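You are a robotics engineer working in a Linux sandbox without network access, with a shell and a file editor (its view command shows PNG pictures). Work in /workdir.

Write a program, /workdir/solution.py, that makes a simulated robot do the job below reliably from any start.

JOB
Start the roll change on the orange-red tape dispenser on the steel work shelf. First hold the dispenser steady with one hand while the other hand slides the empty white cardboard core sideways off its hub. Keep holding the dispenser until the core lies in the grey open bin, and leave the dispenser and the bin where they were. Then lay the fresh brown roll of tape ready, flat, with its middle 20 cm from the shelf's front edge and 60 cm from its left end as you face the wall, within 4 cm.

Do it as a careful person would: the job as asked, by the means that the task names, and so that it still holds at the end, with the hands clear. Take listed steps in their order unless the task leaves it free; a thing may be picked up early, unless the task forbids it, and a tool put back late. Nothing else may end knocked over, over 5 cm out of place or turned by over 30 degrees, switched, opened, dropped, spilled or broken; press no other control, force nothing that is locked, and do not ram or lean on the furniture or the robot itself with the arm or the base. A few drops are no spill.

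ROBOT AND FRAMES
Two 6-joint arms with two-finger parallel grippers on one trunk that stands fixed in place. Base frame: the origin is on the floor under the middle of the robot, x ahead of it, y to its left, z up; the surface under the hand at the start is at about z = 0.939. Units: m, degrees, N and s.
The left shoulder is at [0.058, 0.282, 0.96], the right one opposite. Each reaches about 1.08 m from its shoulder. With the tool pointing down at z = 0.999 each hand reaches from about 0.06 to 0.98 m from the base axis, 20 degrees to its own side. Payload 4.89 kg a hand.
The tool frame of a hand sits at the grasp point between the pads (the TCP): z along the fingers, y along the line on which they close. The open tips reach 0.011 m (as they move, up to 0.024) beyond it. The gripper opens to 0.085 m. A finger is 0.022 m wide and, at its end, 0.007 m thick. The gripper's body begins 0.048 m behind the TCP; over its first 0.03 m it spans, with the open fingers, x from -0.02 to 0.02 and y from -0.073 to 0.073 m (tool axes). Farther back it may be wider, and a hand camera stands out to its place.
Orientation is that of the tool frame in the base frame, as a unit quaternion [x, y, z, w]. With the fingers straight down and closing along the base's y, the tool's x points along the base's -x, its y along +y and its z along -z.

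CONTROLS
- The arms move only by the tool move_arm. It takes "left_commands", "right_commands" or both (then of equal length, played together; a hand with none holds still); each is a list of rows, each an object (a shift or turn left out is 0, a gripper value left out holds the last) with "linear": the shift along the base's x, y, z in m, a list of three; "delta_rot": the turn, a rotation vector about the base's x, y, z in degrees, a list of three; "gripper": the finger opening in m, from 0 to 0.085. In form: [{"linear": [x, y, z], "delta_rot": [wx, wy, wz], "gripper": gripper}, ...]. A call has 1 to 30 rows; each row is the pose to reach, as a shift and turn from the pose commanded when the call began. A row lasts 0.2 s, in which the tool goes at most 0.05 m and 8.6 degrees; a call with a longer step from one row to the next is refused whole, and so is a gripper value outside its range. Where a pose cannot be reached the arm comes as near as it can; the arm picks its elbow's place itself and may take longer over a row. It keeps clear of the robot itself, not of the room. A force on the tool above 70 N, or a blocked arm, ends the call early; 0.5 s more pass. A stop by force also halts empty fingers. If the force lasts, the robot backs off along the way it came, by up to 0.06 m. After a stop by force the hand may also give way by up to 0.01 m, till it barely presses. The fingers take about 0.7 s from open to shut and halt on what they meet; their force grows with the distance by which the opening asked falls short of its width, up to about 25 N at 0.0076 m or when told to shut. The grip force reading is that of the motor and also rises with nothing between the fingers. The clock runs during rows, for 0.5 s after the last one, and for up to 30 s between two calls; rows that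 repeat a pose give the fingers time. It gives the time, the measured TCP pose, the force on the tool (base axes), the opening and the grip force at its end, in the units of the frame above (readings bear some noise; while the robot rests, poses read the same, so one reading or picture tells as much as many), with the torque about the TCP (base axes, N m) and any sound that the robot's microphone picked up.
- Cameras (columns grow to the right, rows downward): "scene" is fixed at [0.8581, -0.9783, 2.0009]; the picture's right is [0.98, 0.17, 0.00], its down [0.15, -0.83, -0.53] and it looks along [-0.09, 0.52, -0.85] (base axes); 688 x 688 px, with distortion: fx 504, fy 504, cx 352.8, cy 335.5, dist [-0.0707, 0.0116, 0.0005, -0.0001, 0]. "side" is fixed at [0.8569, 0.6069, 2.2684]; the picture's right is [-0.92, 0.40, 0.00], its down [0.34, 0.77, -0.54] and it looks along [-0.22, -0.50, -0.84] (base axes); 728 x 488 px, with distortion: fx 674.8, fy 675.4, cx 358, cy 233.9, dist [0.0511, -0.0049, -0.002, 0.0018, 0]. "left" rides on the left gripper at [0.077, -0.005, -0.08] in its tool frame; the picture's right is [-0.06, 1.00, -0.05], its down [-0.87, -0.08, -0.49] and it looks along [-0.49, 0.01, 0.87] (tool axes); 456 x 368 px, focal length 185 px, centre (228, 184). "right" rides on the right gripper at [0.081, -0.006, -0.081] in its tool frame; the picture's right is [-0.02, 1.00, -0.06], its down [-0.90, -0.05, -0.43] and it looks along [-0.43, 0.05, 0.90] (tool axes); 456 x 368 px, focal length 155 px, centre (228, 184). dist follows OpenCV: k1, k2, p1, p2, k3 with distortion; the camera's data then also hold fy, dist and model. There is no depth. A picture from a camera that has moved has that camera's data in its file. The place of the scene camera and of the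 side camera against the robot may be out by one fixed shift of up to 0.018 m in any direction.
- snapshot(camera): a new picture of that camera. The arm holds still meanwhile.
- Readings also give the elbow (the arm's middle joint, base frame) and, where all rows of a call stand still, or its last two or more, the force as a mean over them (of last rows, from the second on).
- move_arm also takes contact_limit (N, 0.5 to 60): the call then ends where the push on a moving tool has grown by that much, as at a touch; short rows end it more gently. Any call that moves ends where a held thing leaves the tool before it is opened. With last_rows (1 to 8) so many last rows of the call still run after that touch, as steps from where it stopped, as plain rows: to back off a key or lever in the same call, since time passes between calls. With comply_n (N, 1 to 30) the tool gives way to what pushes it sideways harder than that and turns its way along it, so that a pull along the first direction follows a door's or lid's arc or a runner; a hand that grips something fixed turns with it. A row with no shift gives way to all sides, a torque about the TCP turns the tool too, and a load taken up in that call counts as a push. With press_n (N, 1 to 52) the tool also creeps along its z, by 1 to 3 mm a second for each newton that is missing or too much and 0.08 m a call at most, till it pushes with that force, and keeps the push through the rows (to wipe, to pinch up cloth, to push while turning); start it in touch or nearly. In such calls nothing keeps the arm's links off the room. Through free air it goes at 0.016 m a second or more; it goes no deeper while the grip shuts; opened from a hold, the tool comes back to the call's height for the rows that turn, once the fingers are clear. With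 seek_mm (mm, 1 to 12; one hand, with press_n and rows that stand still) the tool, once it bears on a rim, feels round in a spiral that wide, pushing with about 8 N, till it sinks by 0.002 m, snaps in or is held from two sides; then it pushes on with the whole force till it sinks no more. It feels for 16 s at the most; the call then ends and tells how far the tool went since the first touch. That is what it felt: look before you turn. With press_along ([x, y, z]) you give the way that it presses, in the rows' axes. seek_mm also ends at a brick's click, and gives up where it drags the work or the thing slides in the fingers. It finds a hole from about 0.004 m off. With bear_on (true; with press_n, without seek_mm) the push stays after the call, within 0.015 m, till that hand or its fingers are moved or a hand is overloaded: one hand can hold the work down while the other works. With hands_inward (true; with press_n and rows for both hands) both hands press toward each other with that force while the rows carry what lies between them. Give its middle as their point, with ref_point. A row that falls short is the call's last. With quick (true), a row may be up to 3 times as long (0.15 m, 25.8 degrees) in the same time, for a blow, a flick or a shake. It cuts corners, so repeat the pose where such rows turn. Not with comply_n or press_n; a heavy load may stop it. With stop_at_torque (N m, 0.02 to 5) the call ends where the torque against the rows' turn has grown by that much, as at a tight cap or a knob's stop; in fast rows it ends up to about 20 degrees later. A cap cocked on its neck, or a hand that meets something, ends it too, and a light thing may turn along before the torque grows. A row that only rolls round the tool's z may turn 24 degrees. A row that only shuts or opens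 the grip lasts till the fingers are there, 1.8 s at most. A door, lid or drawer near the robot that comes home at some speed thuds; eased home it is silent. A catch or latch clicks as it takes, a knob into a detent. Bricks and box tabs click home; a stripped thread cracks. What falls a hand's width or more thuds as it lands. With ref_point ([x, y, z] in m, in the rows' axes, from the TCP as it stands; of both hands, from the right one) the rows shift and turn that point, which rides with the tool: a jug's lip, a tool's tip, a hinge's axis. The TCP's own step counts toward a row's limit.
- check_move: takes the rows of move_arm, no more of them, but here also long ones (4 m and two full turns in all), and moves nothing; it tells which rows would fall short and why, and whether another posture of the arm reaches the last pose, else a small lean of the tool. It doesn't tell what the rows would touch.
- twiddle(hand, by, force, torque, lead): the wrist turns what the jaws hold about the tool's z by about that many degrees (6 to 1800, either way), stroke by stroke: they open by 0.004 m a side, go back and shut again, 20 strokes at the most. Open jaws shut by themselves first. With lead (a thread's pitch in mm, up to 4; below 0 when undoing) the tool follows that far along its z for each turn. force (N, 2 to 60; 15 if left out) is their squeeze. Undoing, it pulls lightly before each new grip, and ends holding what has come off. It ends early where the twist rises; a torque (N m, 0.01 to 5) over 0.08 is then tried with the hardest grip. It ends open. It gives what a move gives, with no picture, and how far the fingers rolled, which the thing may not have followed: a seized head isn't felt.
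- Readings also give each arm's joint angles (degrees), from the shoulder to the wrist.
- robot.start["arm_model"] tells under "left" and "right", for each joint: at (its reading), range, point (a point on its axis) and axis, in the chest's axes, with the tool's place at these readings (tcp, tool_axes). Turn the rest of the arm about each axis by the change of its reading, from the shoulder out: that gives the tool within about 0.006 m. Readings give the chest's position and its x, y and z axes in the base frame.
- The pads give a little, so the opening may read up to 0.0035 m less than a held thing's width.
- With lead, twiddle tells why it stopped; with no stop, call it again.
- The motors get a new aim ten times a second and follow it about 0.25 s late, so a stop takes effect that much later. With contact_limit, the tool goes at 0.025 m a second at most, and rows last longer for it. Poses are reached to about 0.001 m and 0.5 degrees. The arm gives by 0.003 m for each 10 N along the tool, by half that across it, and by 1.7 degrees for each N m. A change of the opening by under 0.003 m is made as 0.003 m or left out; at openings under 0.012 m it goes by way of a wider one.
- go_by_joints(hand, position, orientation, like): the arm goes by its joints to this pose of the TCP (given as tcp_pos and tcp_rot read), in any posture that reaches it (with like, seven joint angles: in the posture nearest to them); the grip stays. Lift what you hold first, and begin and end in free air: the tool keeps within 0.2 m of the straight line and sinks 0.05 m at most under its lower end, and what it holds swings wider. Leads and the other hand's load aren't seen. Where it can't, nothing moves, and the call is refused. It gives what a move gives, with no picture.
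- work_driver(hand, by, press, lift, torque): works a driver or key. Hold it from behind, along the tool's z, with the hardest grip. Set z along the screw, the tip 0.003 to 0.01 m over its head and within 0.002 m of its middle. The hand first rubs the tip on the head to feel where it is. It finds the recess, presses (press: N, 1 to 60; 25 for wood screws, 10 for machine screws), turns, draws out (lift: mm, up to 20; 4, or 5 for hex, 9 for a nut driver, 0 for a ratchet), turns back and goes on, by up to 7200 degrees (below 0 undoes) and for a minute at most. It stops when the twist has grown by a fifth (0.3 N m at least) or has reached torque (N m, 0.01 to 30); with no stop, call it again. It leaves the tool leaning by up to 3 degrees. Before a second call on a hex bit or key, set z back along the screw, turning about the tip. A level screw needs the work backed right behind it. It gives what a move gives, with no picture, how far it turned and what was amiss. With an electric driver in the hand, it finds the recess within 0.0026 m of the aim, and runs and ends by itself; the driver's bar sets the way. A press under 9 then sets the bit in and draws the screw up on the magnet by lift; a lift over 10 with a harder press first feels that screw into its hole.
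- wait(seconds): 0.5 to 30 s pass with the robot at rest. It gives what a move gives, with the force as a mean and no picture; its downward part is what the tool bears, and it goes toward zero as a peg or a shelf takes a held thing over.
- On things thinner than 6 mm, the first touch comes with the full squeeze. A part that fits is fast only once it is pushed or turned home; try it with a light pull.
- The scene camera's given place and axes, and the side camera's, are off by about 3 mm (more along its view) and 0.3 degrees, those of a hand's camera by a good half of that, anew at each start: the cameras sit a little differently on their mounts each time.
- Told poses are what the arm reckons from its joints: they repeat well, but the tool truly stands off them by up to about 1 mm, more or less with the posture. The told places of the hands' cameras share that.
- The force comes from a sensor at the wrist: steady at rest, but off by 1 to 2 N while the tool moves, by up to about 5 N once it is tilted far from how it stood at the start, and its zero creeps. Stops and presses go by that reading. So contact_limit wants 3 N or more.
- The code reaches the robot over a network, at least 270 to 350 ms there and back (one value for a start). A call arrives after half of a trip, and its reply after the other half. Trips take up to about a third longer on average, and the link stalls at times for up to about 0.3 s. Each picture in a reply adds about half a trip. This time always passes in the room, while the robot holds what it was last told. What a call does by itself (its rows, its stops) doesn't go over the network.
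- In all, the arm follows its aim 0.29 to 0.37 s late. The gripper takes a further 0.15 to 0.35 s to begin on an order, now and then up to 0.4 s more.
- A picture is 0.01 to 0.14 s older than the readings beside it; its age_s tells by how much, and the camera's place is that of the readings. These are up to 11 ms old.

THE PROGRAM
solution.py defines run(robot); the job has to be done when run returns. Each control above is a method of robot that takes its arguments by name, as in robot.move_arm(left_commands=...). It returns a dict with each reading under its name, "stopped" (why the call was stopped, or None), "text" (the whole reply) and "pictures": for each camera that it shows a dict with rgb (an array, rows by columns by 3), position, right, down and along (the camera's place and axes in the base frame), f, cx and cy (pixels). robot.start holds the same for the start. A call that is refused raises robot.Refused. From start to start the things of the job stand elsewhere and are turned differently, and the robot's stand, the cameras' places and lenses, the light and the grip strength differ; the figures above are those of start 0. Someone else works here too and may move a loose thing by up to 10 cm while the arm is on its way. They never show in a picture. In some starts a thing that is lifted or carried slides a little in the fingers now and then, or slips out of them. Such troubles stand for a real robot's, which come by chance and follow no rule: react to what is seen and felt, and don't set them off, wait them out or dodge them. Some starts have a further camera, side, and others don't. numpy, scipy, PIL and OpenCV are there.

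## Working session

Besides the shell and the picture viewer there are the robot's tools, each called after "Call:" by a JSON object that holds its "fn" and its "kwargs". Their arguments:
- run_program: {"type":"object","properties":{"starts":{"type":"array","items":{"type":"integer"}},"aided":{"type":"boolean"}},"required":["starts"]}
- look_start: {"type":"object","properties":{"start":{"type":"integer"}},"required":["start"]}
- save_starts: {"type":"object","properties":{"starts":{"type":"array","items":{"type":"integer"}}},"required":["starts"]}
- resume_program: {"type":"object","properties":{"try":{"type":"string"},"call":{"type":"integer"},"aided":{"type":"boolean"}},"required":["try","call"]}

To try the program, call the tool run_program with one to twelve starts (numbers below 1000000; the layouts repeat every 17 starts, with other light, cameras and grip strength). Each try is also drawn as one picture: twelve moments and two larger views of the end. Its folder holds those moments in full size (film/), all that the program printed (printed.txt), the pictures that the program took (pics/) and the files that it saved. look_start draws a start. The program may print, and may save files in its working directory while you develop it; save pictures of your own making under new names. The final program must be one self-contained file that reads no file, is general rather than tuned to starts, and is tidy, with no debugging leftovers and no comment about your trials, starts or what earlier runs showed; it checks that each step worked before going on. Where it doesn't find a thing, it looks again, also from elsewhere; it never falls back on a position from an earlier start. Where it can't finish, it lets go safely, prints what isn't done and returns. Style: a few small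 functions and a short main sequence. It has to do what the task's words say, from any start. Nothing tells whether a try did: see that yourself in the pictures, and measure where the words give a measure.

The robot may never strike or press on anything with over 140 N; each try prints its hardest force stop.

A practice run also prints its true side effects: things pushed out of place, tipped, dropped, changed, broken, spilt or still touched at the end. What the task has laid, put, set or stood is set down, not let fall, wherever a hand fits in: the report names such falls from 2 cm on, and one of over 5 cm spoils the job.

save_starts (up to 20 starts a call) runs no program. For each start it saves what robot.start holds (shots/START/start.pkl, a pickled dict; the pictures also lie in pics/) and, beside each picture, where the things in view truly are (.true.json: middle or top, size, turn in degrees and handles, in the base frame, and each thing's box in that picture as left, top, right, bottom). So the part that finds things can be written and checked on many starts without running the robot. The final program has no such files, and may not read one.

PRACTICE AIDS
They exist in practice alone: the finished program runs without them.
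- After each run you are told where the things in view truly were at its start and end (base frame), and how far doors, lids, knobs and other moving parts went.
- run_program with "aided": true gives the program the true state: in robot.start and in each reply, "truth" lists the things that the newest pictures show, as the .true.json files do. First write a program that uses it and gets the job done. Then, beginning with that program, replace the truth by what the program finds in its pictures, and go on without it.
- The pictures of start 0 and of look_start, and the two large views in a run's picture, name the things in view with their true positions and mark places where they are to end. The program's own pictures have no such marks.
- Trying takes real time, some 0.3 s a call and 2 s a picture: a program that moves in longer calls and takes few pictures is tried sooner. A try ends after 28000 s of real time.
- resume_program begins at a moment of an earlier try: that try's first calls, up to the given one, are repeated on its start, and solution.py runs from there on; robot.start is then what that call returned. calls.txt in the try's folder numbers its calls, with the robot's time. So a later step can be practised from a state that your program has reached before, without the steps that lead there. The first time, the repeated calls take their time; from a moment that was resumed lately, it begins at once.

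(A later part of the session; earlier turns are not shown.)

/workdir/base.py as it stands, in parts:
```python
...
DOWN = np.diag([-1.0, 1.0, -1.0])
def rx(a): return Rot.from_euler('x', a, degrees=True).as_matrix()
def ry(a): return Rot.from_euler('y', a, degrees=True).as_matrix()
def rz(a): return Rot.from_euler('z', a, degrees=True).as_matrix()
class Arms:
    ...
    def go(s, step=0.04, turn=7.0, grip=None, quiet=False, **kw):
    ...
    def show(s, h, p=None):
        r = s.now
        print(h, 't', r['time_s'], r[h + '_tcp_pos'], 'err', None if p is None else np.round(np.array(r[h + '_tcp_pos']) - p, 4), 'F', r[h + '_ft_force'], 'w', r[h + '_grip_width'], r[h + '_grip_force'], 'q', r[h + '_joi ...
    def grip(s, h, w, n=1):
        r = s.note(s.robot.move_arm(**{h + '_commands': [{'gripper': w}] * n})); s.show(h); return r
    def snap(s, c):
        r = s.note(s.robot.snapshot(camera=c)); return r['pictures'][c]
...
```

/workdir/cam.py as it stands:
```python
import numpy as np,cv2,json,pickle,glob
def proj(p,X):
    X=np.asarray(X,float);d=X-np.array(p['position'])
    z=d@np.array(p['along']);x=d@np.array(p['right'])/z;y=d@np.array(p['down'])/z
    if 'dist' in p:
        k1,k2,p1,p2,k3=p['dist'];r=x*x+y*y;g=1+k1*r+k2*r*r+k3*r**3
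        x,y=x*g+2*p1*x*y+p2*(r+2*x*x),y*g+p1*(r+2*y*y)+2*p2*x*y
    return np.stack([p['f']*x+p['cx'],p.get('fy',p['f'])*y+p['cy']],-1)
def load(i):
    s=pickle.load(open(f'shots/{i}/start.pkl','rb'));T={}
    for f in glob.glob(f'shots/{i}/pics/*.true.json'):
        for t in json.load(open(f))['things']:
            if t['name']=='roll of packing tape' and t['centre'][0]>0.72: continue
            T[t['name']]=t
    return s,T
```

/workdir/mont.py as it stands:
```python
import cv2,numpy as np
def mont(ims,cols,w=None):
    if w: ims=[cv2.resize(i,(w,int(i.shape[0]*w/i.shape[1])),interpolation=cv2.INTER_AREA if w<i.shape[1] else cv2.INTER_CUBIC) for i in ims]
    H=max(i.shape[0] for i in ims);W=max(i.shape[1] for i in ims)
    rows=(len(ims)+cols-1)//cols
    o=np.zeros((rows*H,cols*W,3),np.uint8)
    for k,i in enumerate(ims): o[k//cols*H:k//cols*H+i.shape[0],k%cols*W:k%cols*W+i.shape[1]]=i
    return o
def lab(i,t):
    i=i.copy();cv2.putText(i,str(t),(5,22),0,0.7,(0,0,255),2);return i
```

Call:
{"fn": "run_program", "kwargs": {"starts": [15], "aided": true}}

```text
start 15: the program ran to its end; ended at 23 s after 15 calls; force stops 0; side effects: none; picture: runs/002_start15/film.png
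truly, at the start (base frame, m): tape dispenser middle [0.563, 0.241, 0.962], turned -83.0 degrees; empty tape core middle [0.519, 0.232, 0.982], turned 7.0 degrees; core bin top [0.905, -0.197, 0.942], turned 180.0 degrees; roll of packing tape middle [0.601, -0.188, 0.962], turned -86.0 degrees; front work shelf top [0.55, -0.418, 0.938], turned -87.0 degrees; right hub arm middle [0.537, 0.254, 0.983], turned to -0.0 degrees (shut 0.0, open 42.0); tape end middle [0.615, -0.238, 0.962], turned to 0.0 degrees (shut 0.0, open 110.0); tape end middle [0.634, -0.228, 0.962], turned to -0.0 degrees (shut 0.0, open 110.0); brown tape end middle [0.637, -0.151, 0.962], turned to 0.0 degrees (shut 0.0, open 110.0); tape end middle [0.649, -0.169, 0.962], turned to -0.0 degrees (shut 0.0, open 110.0); tape end middle [0.653, -0.19, 0.962], turned to -0.0 degrees (shut 0.0, open 110.0); right tape roller middle [0.645, 0.251, 0.954], turned to 0.0 degrees (shut 0.0, open 360.0); tape end middle [0.754, -0.432, 0.962], turned to 0.0 degrees (shut 0.0, open 110.0); tape end middle [0.749, -0.474, 0.962], turned to 0.0 degrees (shut 0.0, open 110.0); core bin middle [0.905, -0.197, 1.001], turned 180.0 degrees; tape end middle [0.76, -0.493, 0.962], turned to 0.0 degrees (shut 0.0, open 110.0)
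truly, at the end (base frame, m): tape dispenser middle [0.563, 0.241, 0.962], turned -83.0 degrees; empty tape core middle [0.519, 0.232, 0.982], turned 7.0 degrees; core bin top [0.905, -0.197, 0.942], turned 180.0 degrees; roll of packing tape middle [0.601, -0.188, 0.962], turned -86.0 degrees; front work shelf top [0.55, -0.418, 0.938], turned -87.0 degrees; right hub arm middle [0.537, 0.254, 0.983], turned to -0.0 degrees (shut 0.0, open 42.0); right tape roller middle [0.645, 0.251, 0.954], turned to 0.0 degrees (shut 0.0, open 360.0); brown tape end middle [0.637, -0.151, 0.962], turned to 0.0 degrees (shut 0.0, open 110.0); tape end middle [0.649, -0.169, 0.962], turned to -0.0 degrees (shut 0.0, open 110.0); tape end middle [0.653, -0.19, 0.962], turned to -0.0 degrees (shut 0.0, open 110.0); tape end middle [0.634, -0.228, 0.962], turned to -0.0 degrees (shut 0.0, open 110.0); tape end middle [0.615, -0.238, 0.962], turned to 0.0 degrees (shut 0.0, open 110.0); core bin middle [0.905, -0.197, 1.001], turned 180.0 degrees; tape end middle [0.754, -0.432, 0.962], turned to 0.0 degrees (shut 0.0, open 110.0)
truly, parts that move: right hub arm turns from 0 (shut) to 42 (open) degrees: -0 at the start, -0 to -0 on the way, -0 at the end; tape end turns from 0 (shut) to 110 (open) degrees: 0 at the start, 0 to 0 on the way, 0 at the end; tape end turns from 0 (shut) to 110 (open) degrees: -0 at the start, -0 to -0 on the way, -0 at the end; brown tape end turns from 0 (shut) to 110 (open) degrees: 0 at the start, 0 to 0 on the way, 0 at the end; tape end turns from 0 (shut) to 110 (open) degrees: -0 at the start, -0 to -0 on the way, -0 at the end; tape end turns from 0 (shut) to 110 (open) degrees: -0 at the start, -0 to -0 on the way, -0 at the end; right tape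 roller turns from 0 (shut) to 360 (open) degrees: 0 at the start, 0 to 0 on the way, 0 at the end; tape end turns from 0 (shut) to 110 (open) degrees: 0 at the start, 0 to 0 on the way, 0 at the end
 [-0.0004 -0.0002 -0.0003] F [0.5, -0.8, 0.0] w 0.0851 0.0 q [-9.2, -9.0, 0.0, 91.7, 82.7, 89.7, -2.4] None
right t 3.9 [0.5291, 0.147, 1.038] err [-0.0002  0.0008  0.    ] F [-1.2, 0.0, 1.8] w 0.0851 0.1 q [28.1, 23.4, 0.0, 89.9, 130.3, 53.2, -63.2] None
dict_keys(['stopped', 'text', 'time_s', 'left_tcp_pos', 'left_tcp_rot', 'left_ft_force', 'left_ft_torque', 'left_grip_width', 'left_grip_force', 'left_joint angles', 'left_elbow', 'right_tcp_pos', 'right_tcp_rot', 'right_ft_force', 'right_ft_torque', 'right_grip_width', 'right_grip_force', 'right_joint angles', 'right_elbow', "left joints allow a turn about the tool's z of", "right joints allow a turn about the tool's z of", 'chest position', 'chest axes', 'truth', 'pictures']) time_s: 3.9
left_tcp_pos: [0.4983, 0.3538, 1.1877]
left_tcp_rot: [-0.059, 0.998, -0.003, 0.0]
left_ft_force: [0.5, -0.8, 0.0]
left_ft_torque: [0.11, 0.05, 0.01]
left_grip_width: 0.0851
left_grip_force: 0.0
left_joint angles: [-9.2, -9.0, 0.0, 91.7, 82.7, 89.7, -2.4]
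left_elbow: [-0.0049, 0.402, 1.38]
right_tcp_pos: [0.5291, 0.147, 1.038]
right_tcp_rot: [0.704, -0.623, -0.256, -0.227]
right_ft_force: [-1.2, 0.0, 1.8]
right_ft_torque: [-0.15, -0.18, -0.1]
right_grip_width: 0.0851
right_grip_force: 0.1
right_joint angles: [28.1, 23.4, 0.0, 89.9, 130.3, 53.2, -63.2]
right_elbow: [0.206, -0.334, 1.3499]
left joints allow a turn about the tool's z of: [170.0, -170.0]
right joints allow a turn about the tool's z of: [230.0, -110.0]
chest position: [-0.0001, 0.0, 0.9599]
chest axes: [[1.0, 0.0001, -0.0001], [-0.0001, 1.0, 0.0], [0.0001, 0.0, 1.0]] dict_keys([])
right t 7.6 [0.5712, 0.1711, 0.9989] err [-0.0003 -0.0004  0.0009] F [-0.8, -0.3, 1.6] w 0.0851 0.0 q [32.3, 33.2, 0.0, 74.2, 118.4, 67.6, -62.6] None
right t 11.9 [0.5994, -0.0572, 1.1376] err [-0.0002 -0.0004 -0.0004] F [0.3, 0.1, -0.1] w 0.0851 0.0 q [22.1, 19.8, 0.0, 67.4, 87.5, 90.3, 15.2] None
left t 14.1 [0.6125, 0.2466, 1.048] err [-0.0001 -0.0005  0.    ] F [-0.2, 0.6, -0.7] w 0.0851 0.1 q [4.3, 11.2, 0.0, 91.5, 102.4, 90.6, 11.6] None
left t 16.5 [0.6926, 0.2568, 1.0482] err [ 0.0006 -0.      0.0002] F [0.2, 0.0, -0.2] w 0.0851 0.1 q [2.5, 21.0, 0.0, 78.8, 99.9, 89.8, 9.4] None
left t 20.8 [0.5628, 0.2409, 1.138] err [-0.0002 -0.0001  0.    ] F [0.2, -0.1, -0.9] w 0.0851 0.1 q [5.0, 3.4, 0.0, 87.2, 90.4, 89.8, -78.0] None
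left t 22.8 [0.5546, 0.3109, 1.0378] err [ 0.0001  0.0004 -0.0002] F [0.0, -0.4, -1.3] w 0.0851 0.0 q [-10.4, -0.8, 0.0, 107.4, 105.9, 74.9, -93.4] None
```

```bash
cd /workdir; ls runs/002_start15 runs/002_start15/pics; cat runs/002_start15/calls.txt | cut -c1-150| head -20; python3 -c "
from mont import *;import glob
fs=sorted(glob.glob('runs/002_start15/pics/*.png'))
fs=[f for f in fs if '000_' not in f]
cv2.imwrite('v/a.png',mont([cv2.imread(f) for f in fs if 'left' in f or 'right' in f],2,800))
cv2.imwrite('v/b.png',mont([cv2.imread(f) for f in fs if 'scene' in f or 'side' in f],2,800))
"
```

```text
runs/002_start15:
calls.txt
film
film.png
pics
printed.txt
solution.py

runs/002_start15/pics:
000_left.json
000_left.png
000_right.json
000_right.png
000_scene.json
000_scene.png
000_side.json
000_side.png
002_right.json
002_right.png
003_left.json
003_left.png
004_scene.json
004_scene.png
005_side.json
005_side.png
007_right.json
007_right.png
011_left.json
011_left.png
013_left.json
013_left.png
017_left.json
017_left.png
1 3.9 s move_arm
2 4.3 s snapshot
3 4.8 s snapshot
4 5.3 s snapshot
5 5.8 s snapshot
6 7.6 s move_arm
7 7.9 s snapshot
8 11.9 s move_arm
9 14.1 s move_arm
10 14.4 s snapshot
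11 16.5 s move_arm
12 16.9 s snapshot
13 20.8 s move_arm
14 22.8 s move_arm
15 23.1 s snapshot
```

View /workdir/v/a.png

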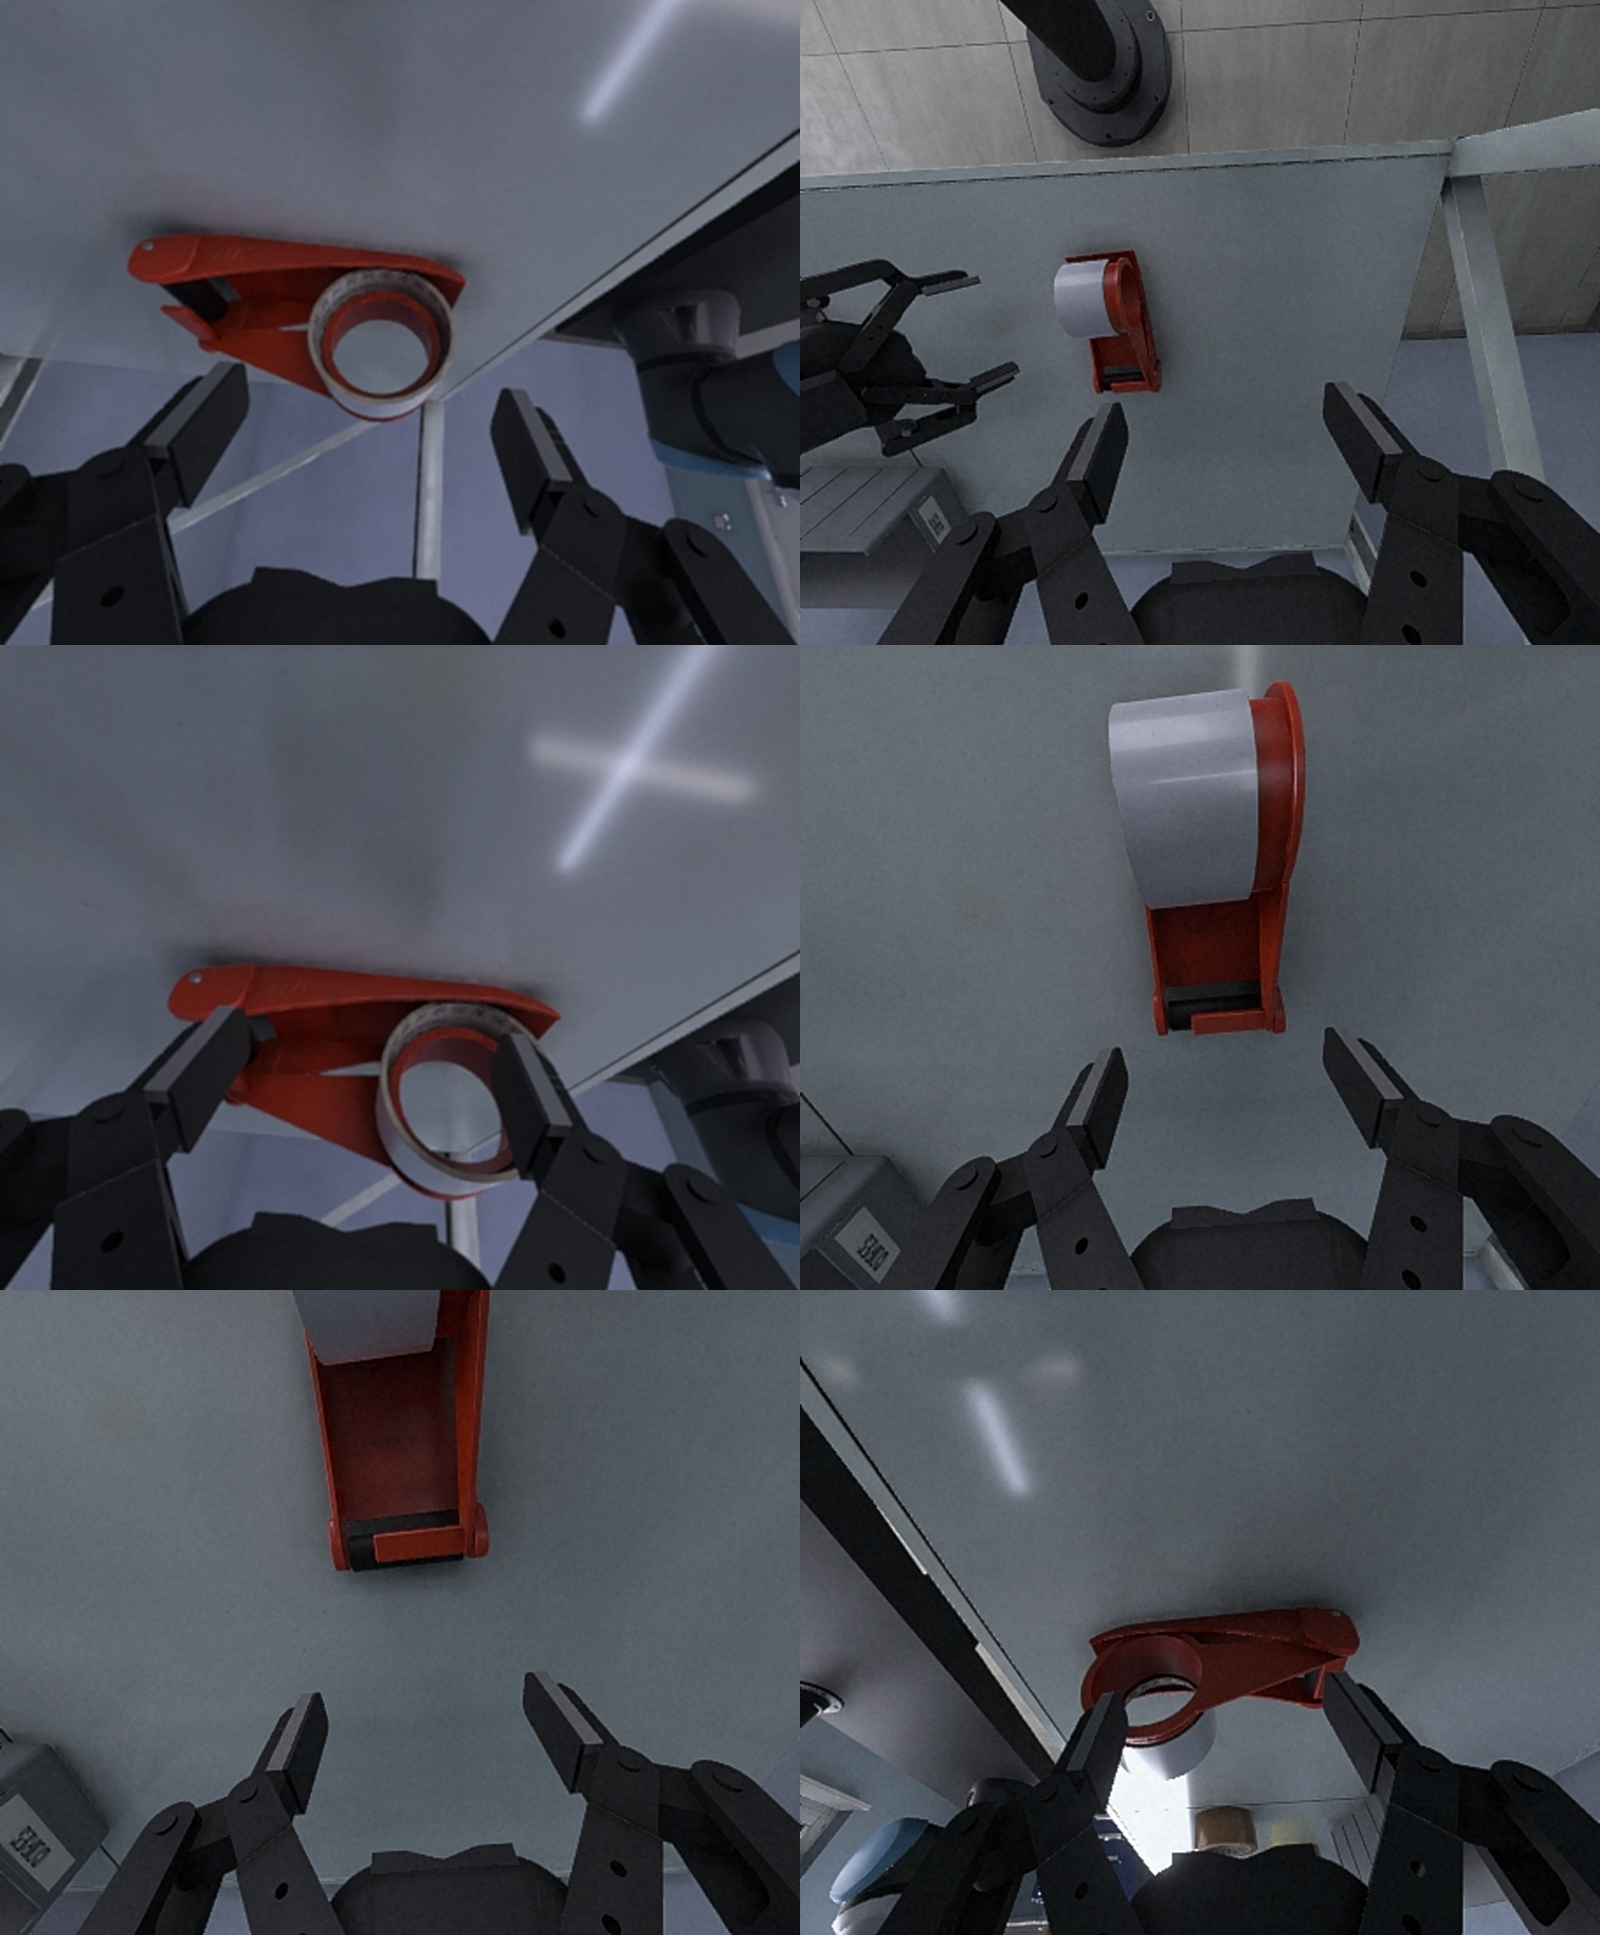

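View /workdir/v/b.png

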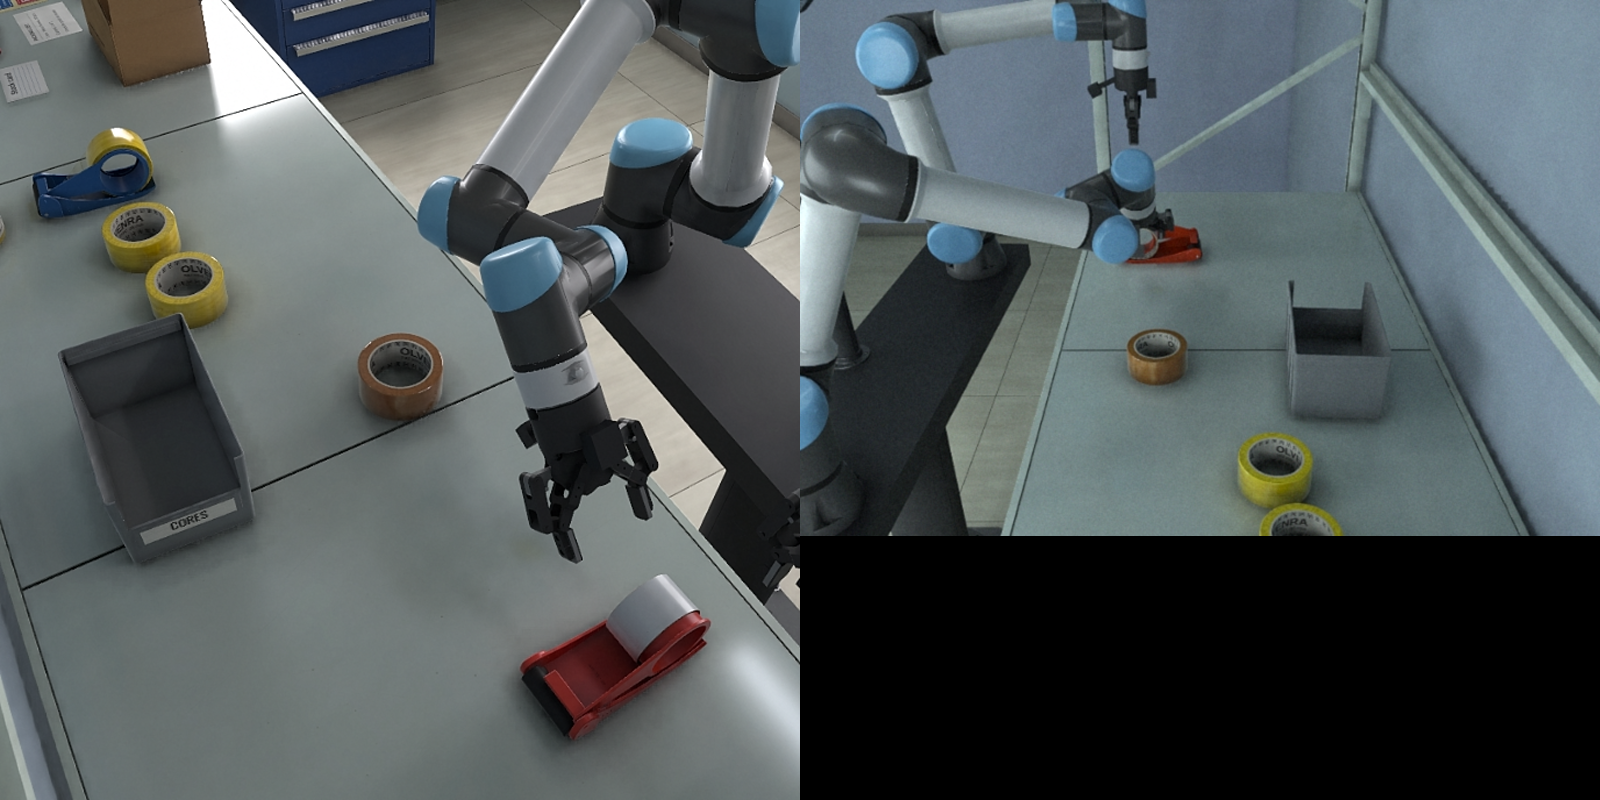

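```bash
cd /workdir; cat >> cam.py <<'E'
def pic(f):
    p=json.load(open(f[:-4]+'.json'))
    for k in ('position','right','down','along','dist'):
        if k in p: p[k]=np.array(p[k],float)
    p['rgb']=cv2.imread(f)[:,:,::-1].copy();return p
def rect(p,o,a,b,ra,rb,res=0.00025,gain=1.5,grid=0.01):
    A=np.arange(*ra,res);B=np.arange(rb[1],rb[0],-res)
    X=o+A[None,:,None]*a+B[:,None,None]*b
    uv=proj(p,X).astype(np.float32)
    im=cv2.remap(p['rgb'][:,:,::-1],uv[...,0],uv[...,1],cv2.INTER_CUBIC)
    im=np.clip(im*gain,0,255).astype(np.uint8)
    for x in np.arange(np.ceil(ra[0]/grid),ra[1]/grid):
        c=int(round((x*grid-ra[0])/res))
        for y in np.arange(np.ceil(rb[0]/grid),rb[1]/grid):
            r=int(round((rb[1]-y*grid)/res));cv2.circle(im,(c,r),1,(0,255,0),-1)
            if y%2==0:cv2.putText(im,str(int(y*grid*1000)),(0,r+4),0,0.35,(0,255,255),1)
        if x%2==0:cv2.putText(im,str(int(round(x*grid*1000))),(c-10,12),0,0.35,(0,255,255),1)
    return im
E
python3 -c "
from cam import *;from mont import *;from base import *
d='runs/002_start15/pics/'
o=np.array([0.5633,0.241,0.938]);F=rz(7);u,v,z=F.T
ims=[rect(pic(d+'007_right.png'),o-0.028*v,u,z,(-.11,.11),(-.01,.1)),rect(pic(d+'007_right.png'),o-0.038*v,u,z,(-.11,.11),(-.01,.1)),
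rect(pic(d+'002_right.png'),o-0.028*v,u,z,(-.11,.11),(-.01,.1)),rect(pic(d+'002_right.png'),o-0.038*v,u,z,(-.11,.11),(-.01,.1)),
rect(pic(d+'017_left.png'),o+0.038*v,u,z,(-.11,.11),(-.01,.1),gain=2.2),rect(pic(d+'004_scene.png'),o+0.038*v,u,z,(-.11,.11),(-.01,.1),gain=2),
rect(pic(d+'011_left.png'),o+0.085*z,u,v,(-.11,.11),(-.055,.055)),rect(pic(d+'013_left.png'),o+0.03*z,u,v,(-.11,.11),(-.055,.055))]
cv2.imwrite('v/a.png',mont(ims,2))"
```

```text
(no output)
```

View /workdir/v/a.png

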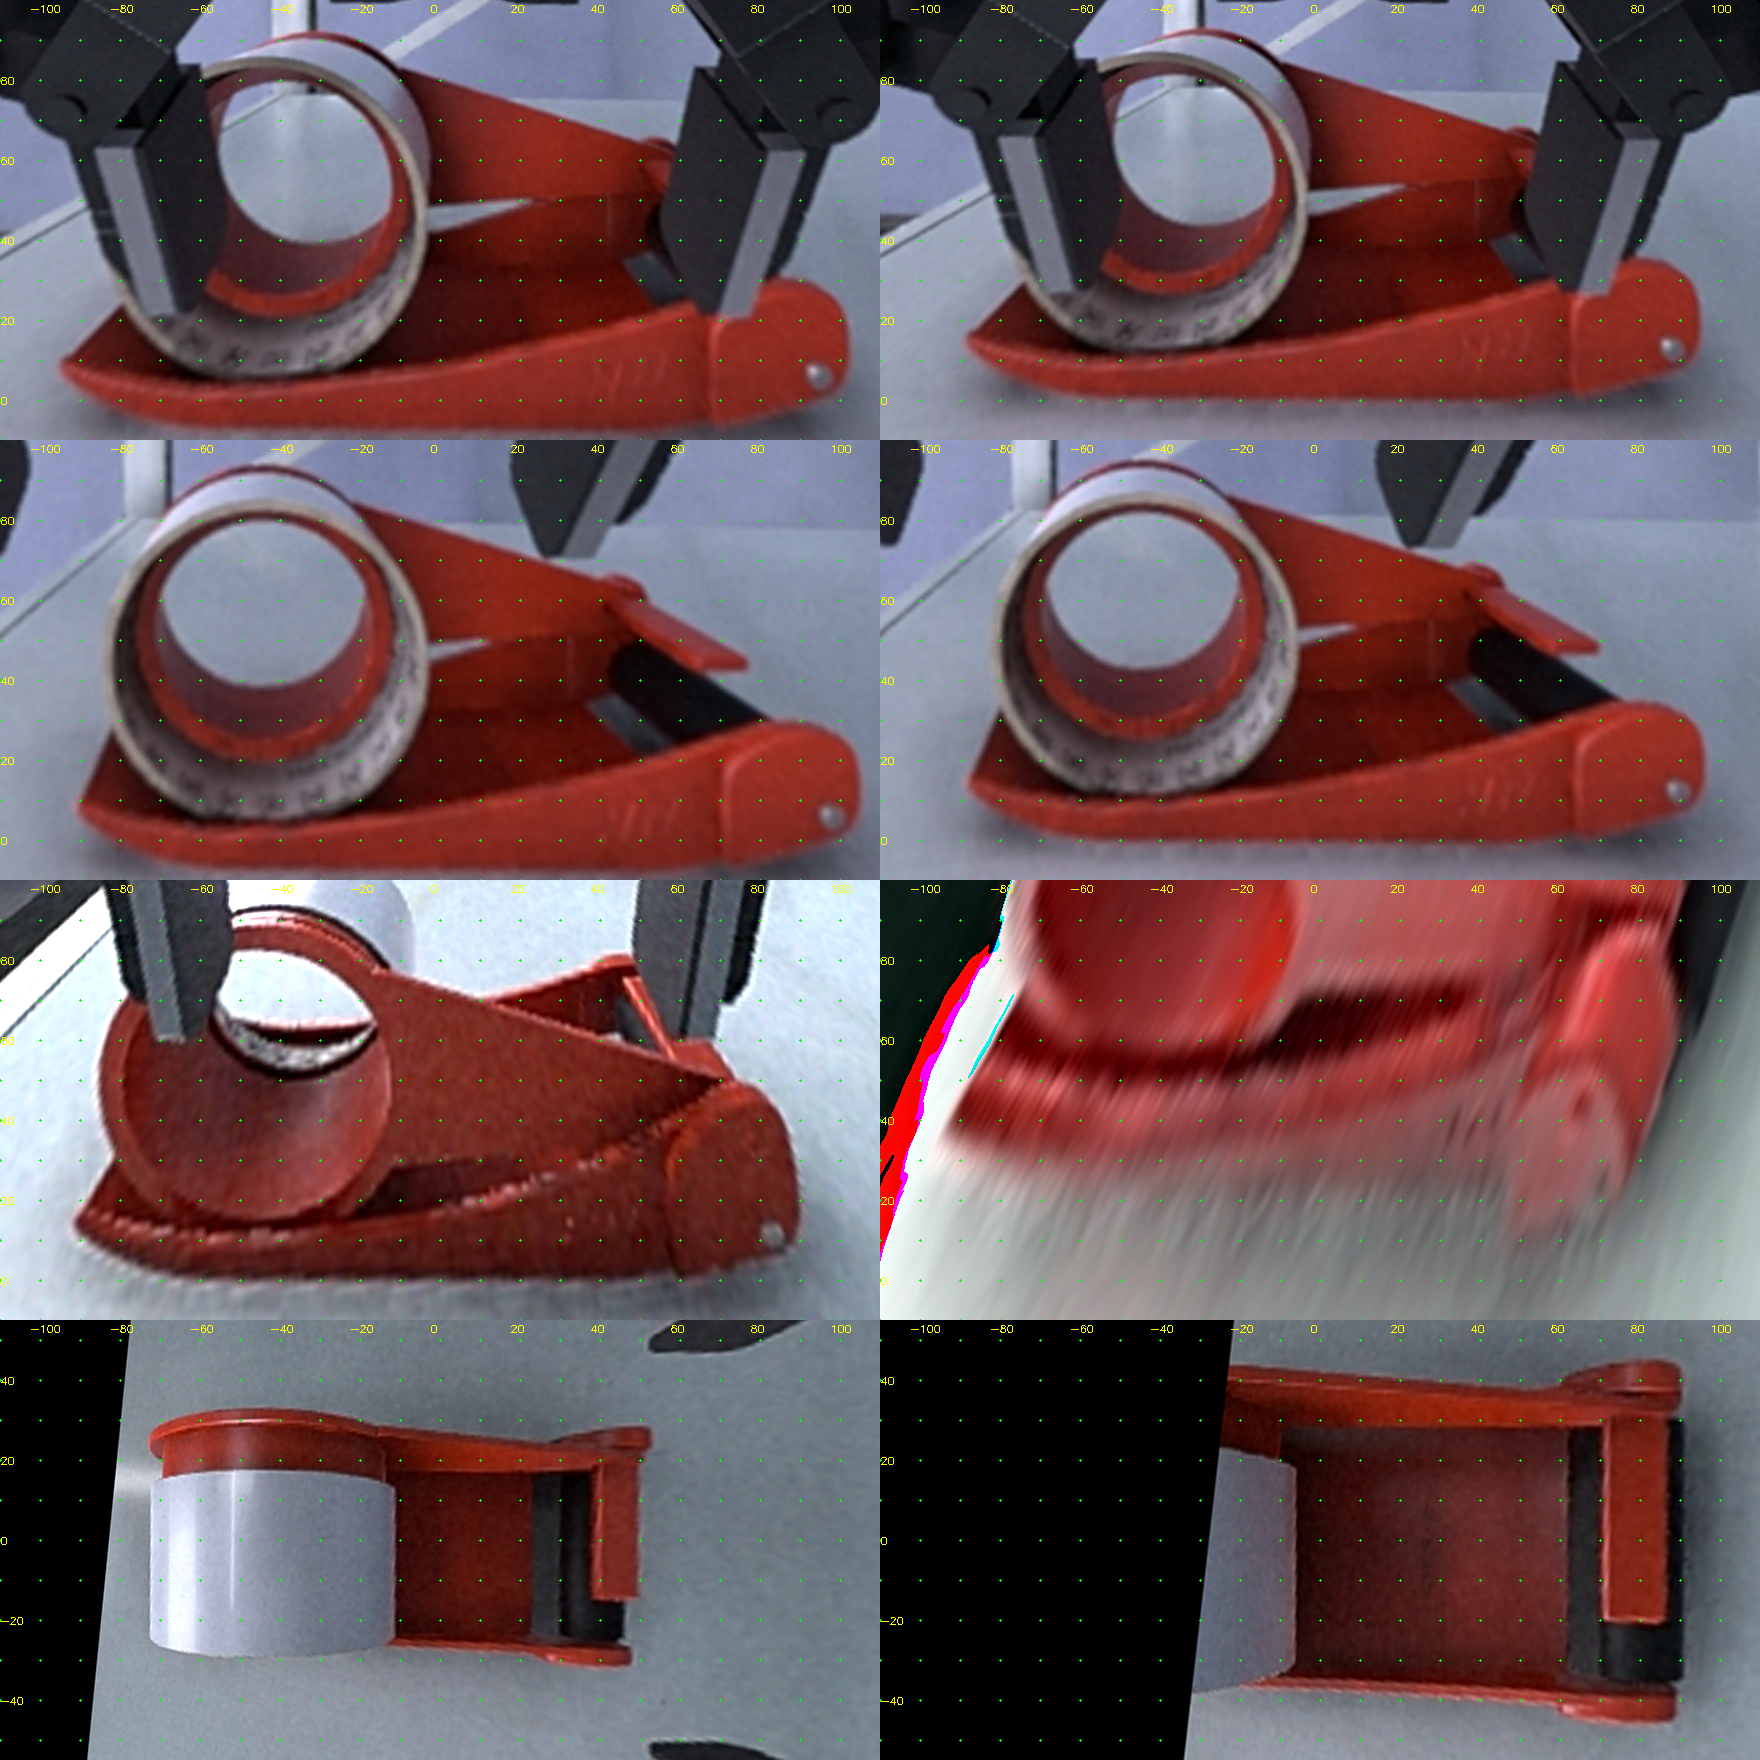

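```bash
cd /workdir; cat > p2.py <<'E'
def run(robot):
    a = Arms(robot)
    D = a.T['tape dispenser']; o = np.array(D['centre']); o[2] = D['foot_top_z'][0]; F = rz(D['yaw'] + 90)
    W = lambda *q: o + F @ np.array(q)
    RL = F @ ry(20) @ DOWN; pl = W(0.038, -0.038, 0.0105) - 0.024 * RL[:, 2]
    RR = F @ rx(50) @ rz(-90) @ DOWN; pr = W(-0.083, -0.014, 0.040) - 0.024 * RR[:, 2]
    a.go(left=(pl - 0.08 * RL[:, 2], RL), right=(pr - 0.06 * RR[:, 2], RR), grip=0.026)
    a.go(left=(pl, RL), contact_limit=8)
    a.grip('left', 0); a.snap('left'); a.snap('right')
    a.go(right=(pr, RR), contact_limit=8); a.snap('left')
    a.grip('right', 0); a.snap('left'); a.snap('right'); a.snap('scene')
    for dz in (0.005, 0.011):
        a.go(right=(pr + F @ [dz * 0.09, 0, dz], RR), step=0.003); a.show('left')
    for dv in (0.003, 0.007, 0.012, 0.02, 0.03, 0.045, 0.07):
        a.go(right=(pr + F @ [0.001, -dv, 0.011], RR), step=0.003); a.show('left')
        if dv in (0.012, 0.07): a.snap('left')
    a.snap('right'); a.snap('side')
E
cat base.py p2.py > solution.py
cat > vw.py <<'E'
import sys,glob
from mont import *
d=sorted(glob.glob('runs/*'))[-1] if sys.argv[1]=='-' else glob.glob('runs/'+sys.argv[1]+'*')[0]
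keys=sys.argv[2].split(',');cols=int(sys.argv[3]);w=int(sys.argv[4])
fs=[f for f in sorted(glob.glob(d+'/pics/*.png')) if '000_' not in f and any(k in f.split('/')[-1] for k in keys)]
cv2.imwrite('v/a.png',mont([lab(np.clip(cv2.imread(f)*1.3,0,255).astype(np.uint8),f.split('/')[-1][:-4]) for f in fs],cols,w))
E
```

```text
(no output)
```

Call:
{"fn": "run_program", "kwargs": {"starts": [15], "aided": true}}

```text
start 15: the program ran to its end; ended at 36 s after 24 calls; force stops 0; side effects: dispenser right is still touched; core is still touched; picture: runs/003_start15/film.png
truly, at the start (base frame, m): tape dispenser middle [0.563, 0.241, 0.962], turned -83.0 degrees; empty tape core middle [0.519, 0.232, 0.982], turned 7.0 degrees; core bin top [0.905, -0.197, 0.942], turned 180.0 degrees; roll of packing tape middle [0.601, -0.188, 0.962], turned -86.0 degrees; front work shelf top [0.55, -0.418, 0.938], turned -87.0 degrees; right hub arm middle [0.537, 0.254, 0.983], turned to -0.0 degrees (shut 0.0, open 42.0); tape end middle [0.615, -0.238, 0.962], turned to 0.0 degrees (shut 0.0, open 110.0); tape end middle [0.634, -0.228, 0.962], turned to -0.0 degrees (shut 0.0, open 110.0); brown tape end middle [0.637, -0.151, 0.962], turned to 0.0 degrees (shut 0.0, open 110.0); tape end middle [0.649, -0.169, 0.962], turned to -0.0 degrees (shut 0.0, open 110.0); tape end middle [0.653, -0.19, 0.962], turned to -0.0 degrees (shut 0.0, open 110.0); right tape roller middle [0.645, 0.251, 0.954], turned to 0.0 degrees (shut 0.0, open 360.0); tape end middle [0.754, -0.432, 0.962], turned to 0.0 degrees (shut 0.0, open 110.0); tape end middle [0.749, -0.474, 0.962], turned to 0.0 degrees (shut 0.0, open 110.0); core bin middle [0.905, -0.197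, 1.001], turned 180.0 degrees; tape end middle [0.76, -0.493, 0.962], turned to 0.0 degrees (shut 0.0, open 110.0)
truly, at the end (base frame, m): tape dispenser middle [0.562, 0.241, 0.962], turned -83.0 degrees; empty tape core middle [0.529, 0.161, 0.996], turned 13.0 degrees; core bin top [0.905, -0.197, 0.942], turned 180.0 degrees; roll of packing tape middle [0.601, -0.188, 0.962], turned -86.0 degrees; front work shelf top [0.55, -0.418, 0.938], turned -87.0 degrees; right tape roller middle [0.644, 0.251, 0.954], turned to 0.4 degrees (shut 0.0, open 360.0); right hub arm middle [0.536, 0.254, 0.983], turned to -0.0 degrees (shut 0.0, open 42.0); brown tape end middle [0.637, -0.151, 0.962], turned to 0.0 degrees (shut 0.0, open 110.0); tape end middle [0.649, -0.169, 0.962], turned to -0.0 degrees (shut 0.0, open 110.0); tape end middle [0.653, -0.19, 0.962], turned to -0.0 degrees (shut 0.0, open 110.0); tape end middle [0.634, -0.228, 0.962], turned to -0.0 degrees (shut 0.0, open 110.0); tape end middle [0.615, -0.238, 0.962], turned to 0.0 degrees (shut 0.0, open 110.0)
truly, parts that move: right hub arm turns from 0 (shut) to 42 (open) degrees: -0 at the start, -0 to 4.1 on the way, -0 at the end; tape end turns from 0 (shut) to 110 (open) degrees: 0 at the start, 0 to 0 on the way, 0 at the end; tape end turns from 0 (shut) to 110 (open) degrees: -0 at the start, -0 to -0 on the way, -0 at the end; brown tape end turns from 0 (shut) to 110 (open) degrees: 0 at the start, 0 to 0 on the way, 0 at the end; tape end turns from 0 (shut) to 110 (open) degrees: -0 at the start, -0 to -0 on the way, -0 at the end; tape end turns from 0 (shut) to 110 (open) degrees: -0 at the start, -0 to -0 on the way, -0 at the end; right tape roller turns from 0 (shut) to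 360 (open) degrees: 0 at the start, 0 to 0.4 on the way, 0.4 at the end; tape end turns from 0 (shut) to 110 (open) degrees: 0 at the start, 0 to 0 on the way, 0 at the end
 [0.4851, 0.1983, 0.9974] err [ 0.0001 -0.0005 -0.001 ] F [3.9, 1.2, -0.7] w 0.0084 35.6 q [31.7, 28.1, 0.0, 97.2, 151.6, 45.8, 126.0] None
left t 19.4 [0.612, 0.2089, 0.9718] err None F [-6.3, 0.0, 2.5] w 0.0042 32.5 q [6.0, 25.2, 0.0, 81.4, 87.2, 85.6, 12.2] None
right t 21.0 [0.4859, 0.1985, 1.0037] err [ 0.0004 -0.0004 -0.0007] F [3.7, 1.0, -1.6] w 0.0087 35.3 q [31.7, 27.6, 0.0, 96.8, 150.9, 45.9, 126.2] None
left t 21.0 [0.6122, 0.2089, 0.9721] err None F [-5.6, -0.1, 2.7] w 0.0042 32.5 q [5.9, 25.2, 0.0, 81.4, 87.3, 85.5, 12.1] None
right t 22.3 [0.4859, 0.197, 1.004] err [-0.      0.0011 -0.0004] F [3.9, 2.3, -1.4] w 0.0087 35.8 q [31.6, 27.5, 0.0, 97.1, 151.1, 45.8, 125.1] None
left t 22.3 [0.612, 0.2084, 0.9721] err None F [-6.0, -1.4, 2.5] w 0.0042 33.0 q [6.0, 25.2, 0.0, 81.4, 87.3, 85.5, 12.4] None
right t 23.8 [0.4857, 0.1933, 1.0044] err [-0.0007  0.0014 -0.    ] F [3.3, 5.6, -1.6] w 0.0087 35.9 q [31.2, 27.1, 0.0, 97.4, 150.5, 45.5, 124.9] None
left t 23.8 [0.6125, 0.2077, 0.9721] err None F [-5.6, -4.2, 2.7] w 0.0046 32.5 q [6.0, 25.2, 0.0, 81.3, 87.3, 85.3, 13.0] None
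right t 25.4 [0.486, 0.1881, 1.005] err [-0.001   0.0011  0.0006] F [1.4, 9.1, -1.5] w 0.0087 35.7 q [30.8, 26.6, 0.0, 97.9, 149.8, 45.3, 124.1] None
left t 25.4 [0.6129, 0.2067, 0.9722] err None F [-3.9, -7.2, 3.5] w 0.0049 33.0 q [6.0, 25.3, 0.0, 81.3, 87.3, 85.2, 13.5] None
right t 27.7 [0.4867, 0.18, 1.0043] err [-0.0013  0.001  -0.0001] F [-2.3, 11.2, -1.1] w 0.0091 36.0 q [30.1, 26.0, 0.0, 98.9, 149.5, 44.9, 122.9] None
left t 27.7 [0.6137, 0.2061, 0.9724] err None F [0.3, -8.6, 4.2] w 0.0061 34.7 q [6.0, 25.3, 0.0, 81.1, 87.3, 85.0, 13.7] None
right t 29.5 [0.4876, 0.17, 1.0037] err [-0.0016  0.0009 -0.0007] F [-5.3, 12.2, -0.6] w 0.0095 36.4 q [29.2, 25.2, 0.0, 100.1, 149.3, 44.6, 122.1] None
left t 29.5 [0.6145, 0.2059, 0.9727] err None F [2.9, -9.5, 3.0] w 0.0076 35.6 q [5.9, 25.4, 0.0, 81.0, 87.2, 84.9, 13.9] None
right t 31.7 [0.4936, 0.1497, 1.0071] err [ 0.0026 -0.0045  0.0027] F [-2.0, 0.8, 2.0] w 0.0061 34.3 q [27.5, 23.2, 0.0, 102.5, 150.3, 45.0, 121.4] None
left t 31.7 [0.6135, 0.2092, 0.9714] err None F [-0.1, 0.2, 0.6] w 0.0042 32.8 q [5.9, 25.4, 0.0, 81.1, 87.1, 85.5, 12.0] None
right t 34.2 [0.4943, 0.1291, 1.0042] err [ 0.0002 -0.0003 -0.0002] F [-1.7, 1.1, 2.2] w 0.0061 34.0 q [25.5, 21.8, 0.0, 104.0, 146.4, 43.7, 117.7] None
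left t 34.2 [0.6135, 0.2092, 0.9714] err None F [-0.1, 0.4, 0.3] w 0.0042 32.5 q [5.9, 25.4, 0.0, 81.1, 87.2, 85.6, 12.0] None
```

```bash
cd /workdir; sed 's/ q \[.*\]//' runs/003*/printed.txt | head -12; python3 vw.py - _ 3 560
```

```text
left t 3.7 [0.6404, 0.212, 1.0459] err [-0.0003 -0.0002 -0.0003] F [-0.6, 0.4, 0.6] w 0.0258 0.0 None
right t 3.7 [0.4898, 0.1534, 1.0319] err [-0.0004  0.0003 -0.0001] F [-2.1, -0.2, 2.0] w 0.0258 0.1 None
left t 7.9 [0.6141, 0.2091, 0.9714] err [0.0006 0.0002 0.0003] F [0.3, 0.6, 0.6] w 0.0258 0.1 None
left t 9.7 [0.6142, 0.2091, 0.9714] err None F [0.6, 0.4, 0.4] w 0.0042 32.7 None
right t 14.1 [0.4851, 0.1987, 0.9935] err [ 0.0005 -0.      0.0001] F [-1.7, 0.3, 2.1] w 0.0258 0.1 None
right t 16.4 [0.486, 0.1984, 0.9934] err None F [1.0, 0.6, 2.3] w 0.008 36.0 None
right t 19.4 [0.4851, 0.1983, 0.9974] err [ 0.0001 -0.0005 -0.001 ] F [3.9, 1.2, -0.7] w 0.0084 35.6 None
left t 19.4 [0.612, 0.2089, 0.9718] err None F [-6.3, 0.0, 2.5] w 0.0042 32.5 None
right t 21.0 [0.4859, 0.1985, 1.0037] err [ 0.0004 -0.0004 -0.0007] F [3.7, 1.0, -1.6] w 0.0087 35.3 None
left t 21.0 [0.6122, 0.2089, 0.9721] err None F [-5.6, -0.1, 2.7] w 0.0042 32.5 None
right t 22.3 [0.4859, 0.197, 1.004] err [-0.      0.0011 -0.0004] F [3.9, 2.3, -1.4] w 0.0087 35.8 None
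left t 22.3 [0.612, 0.2084, 0.9721] err None F [-6.0, -1.4, 2.5] w 0.0042 33.0 None
```

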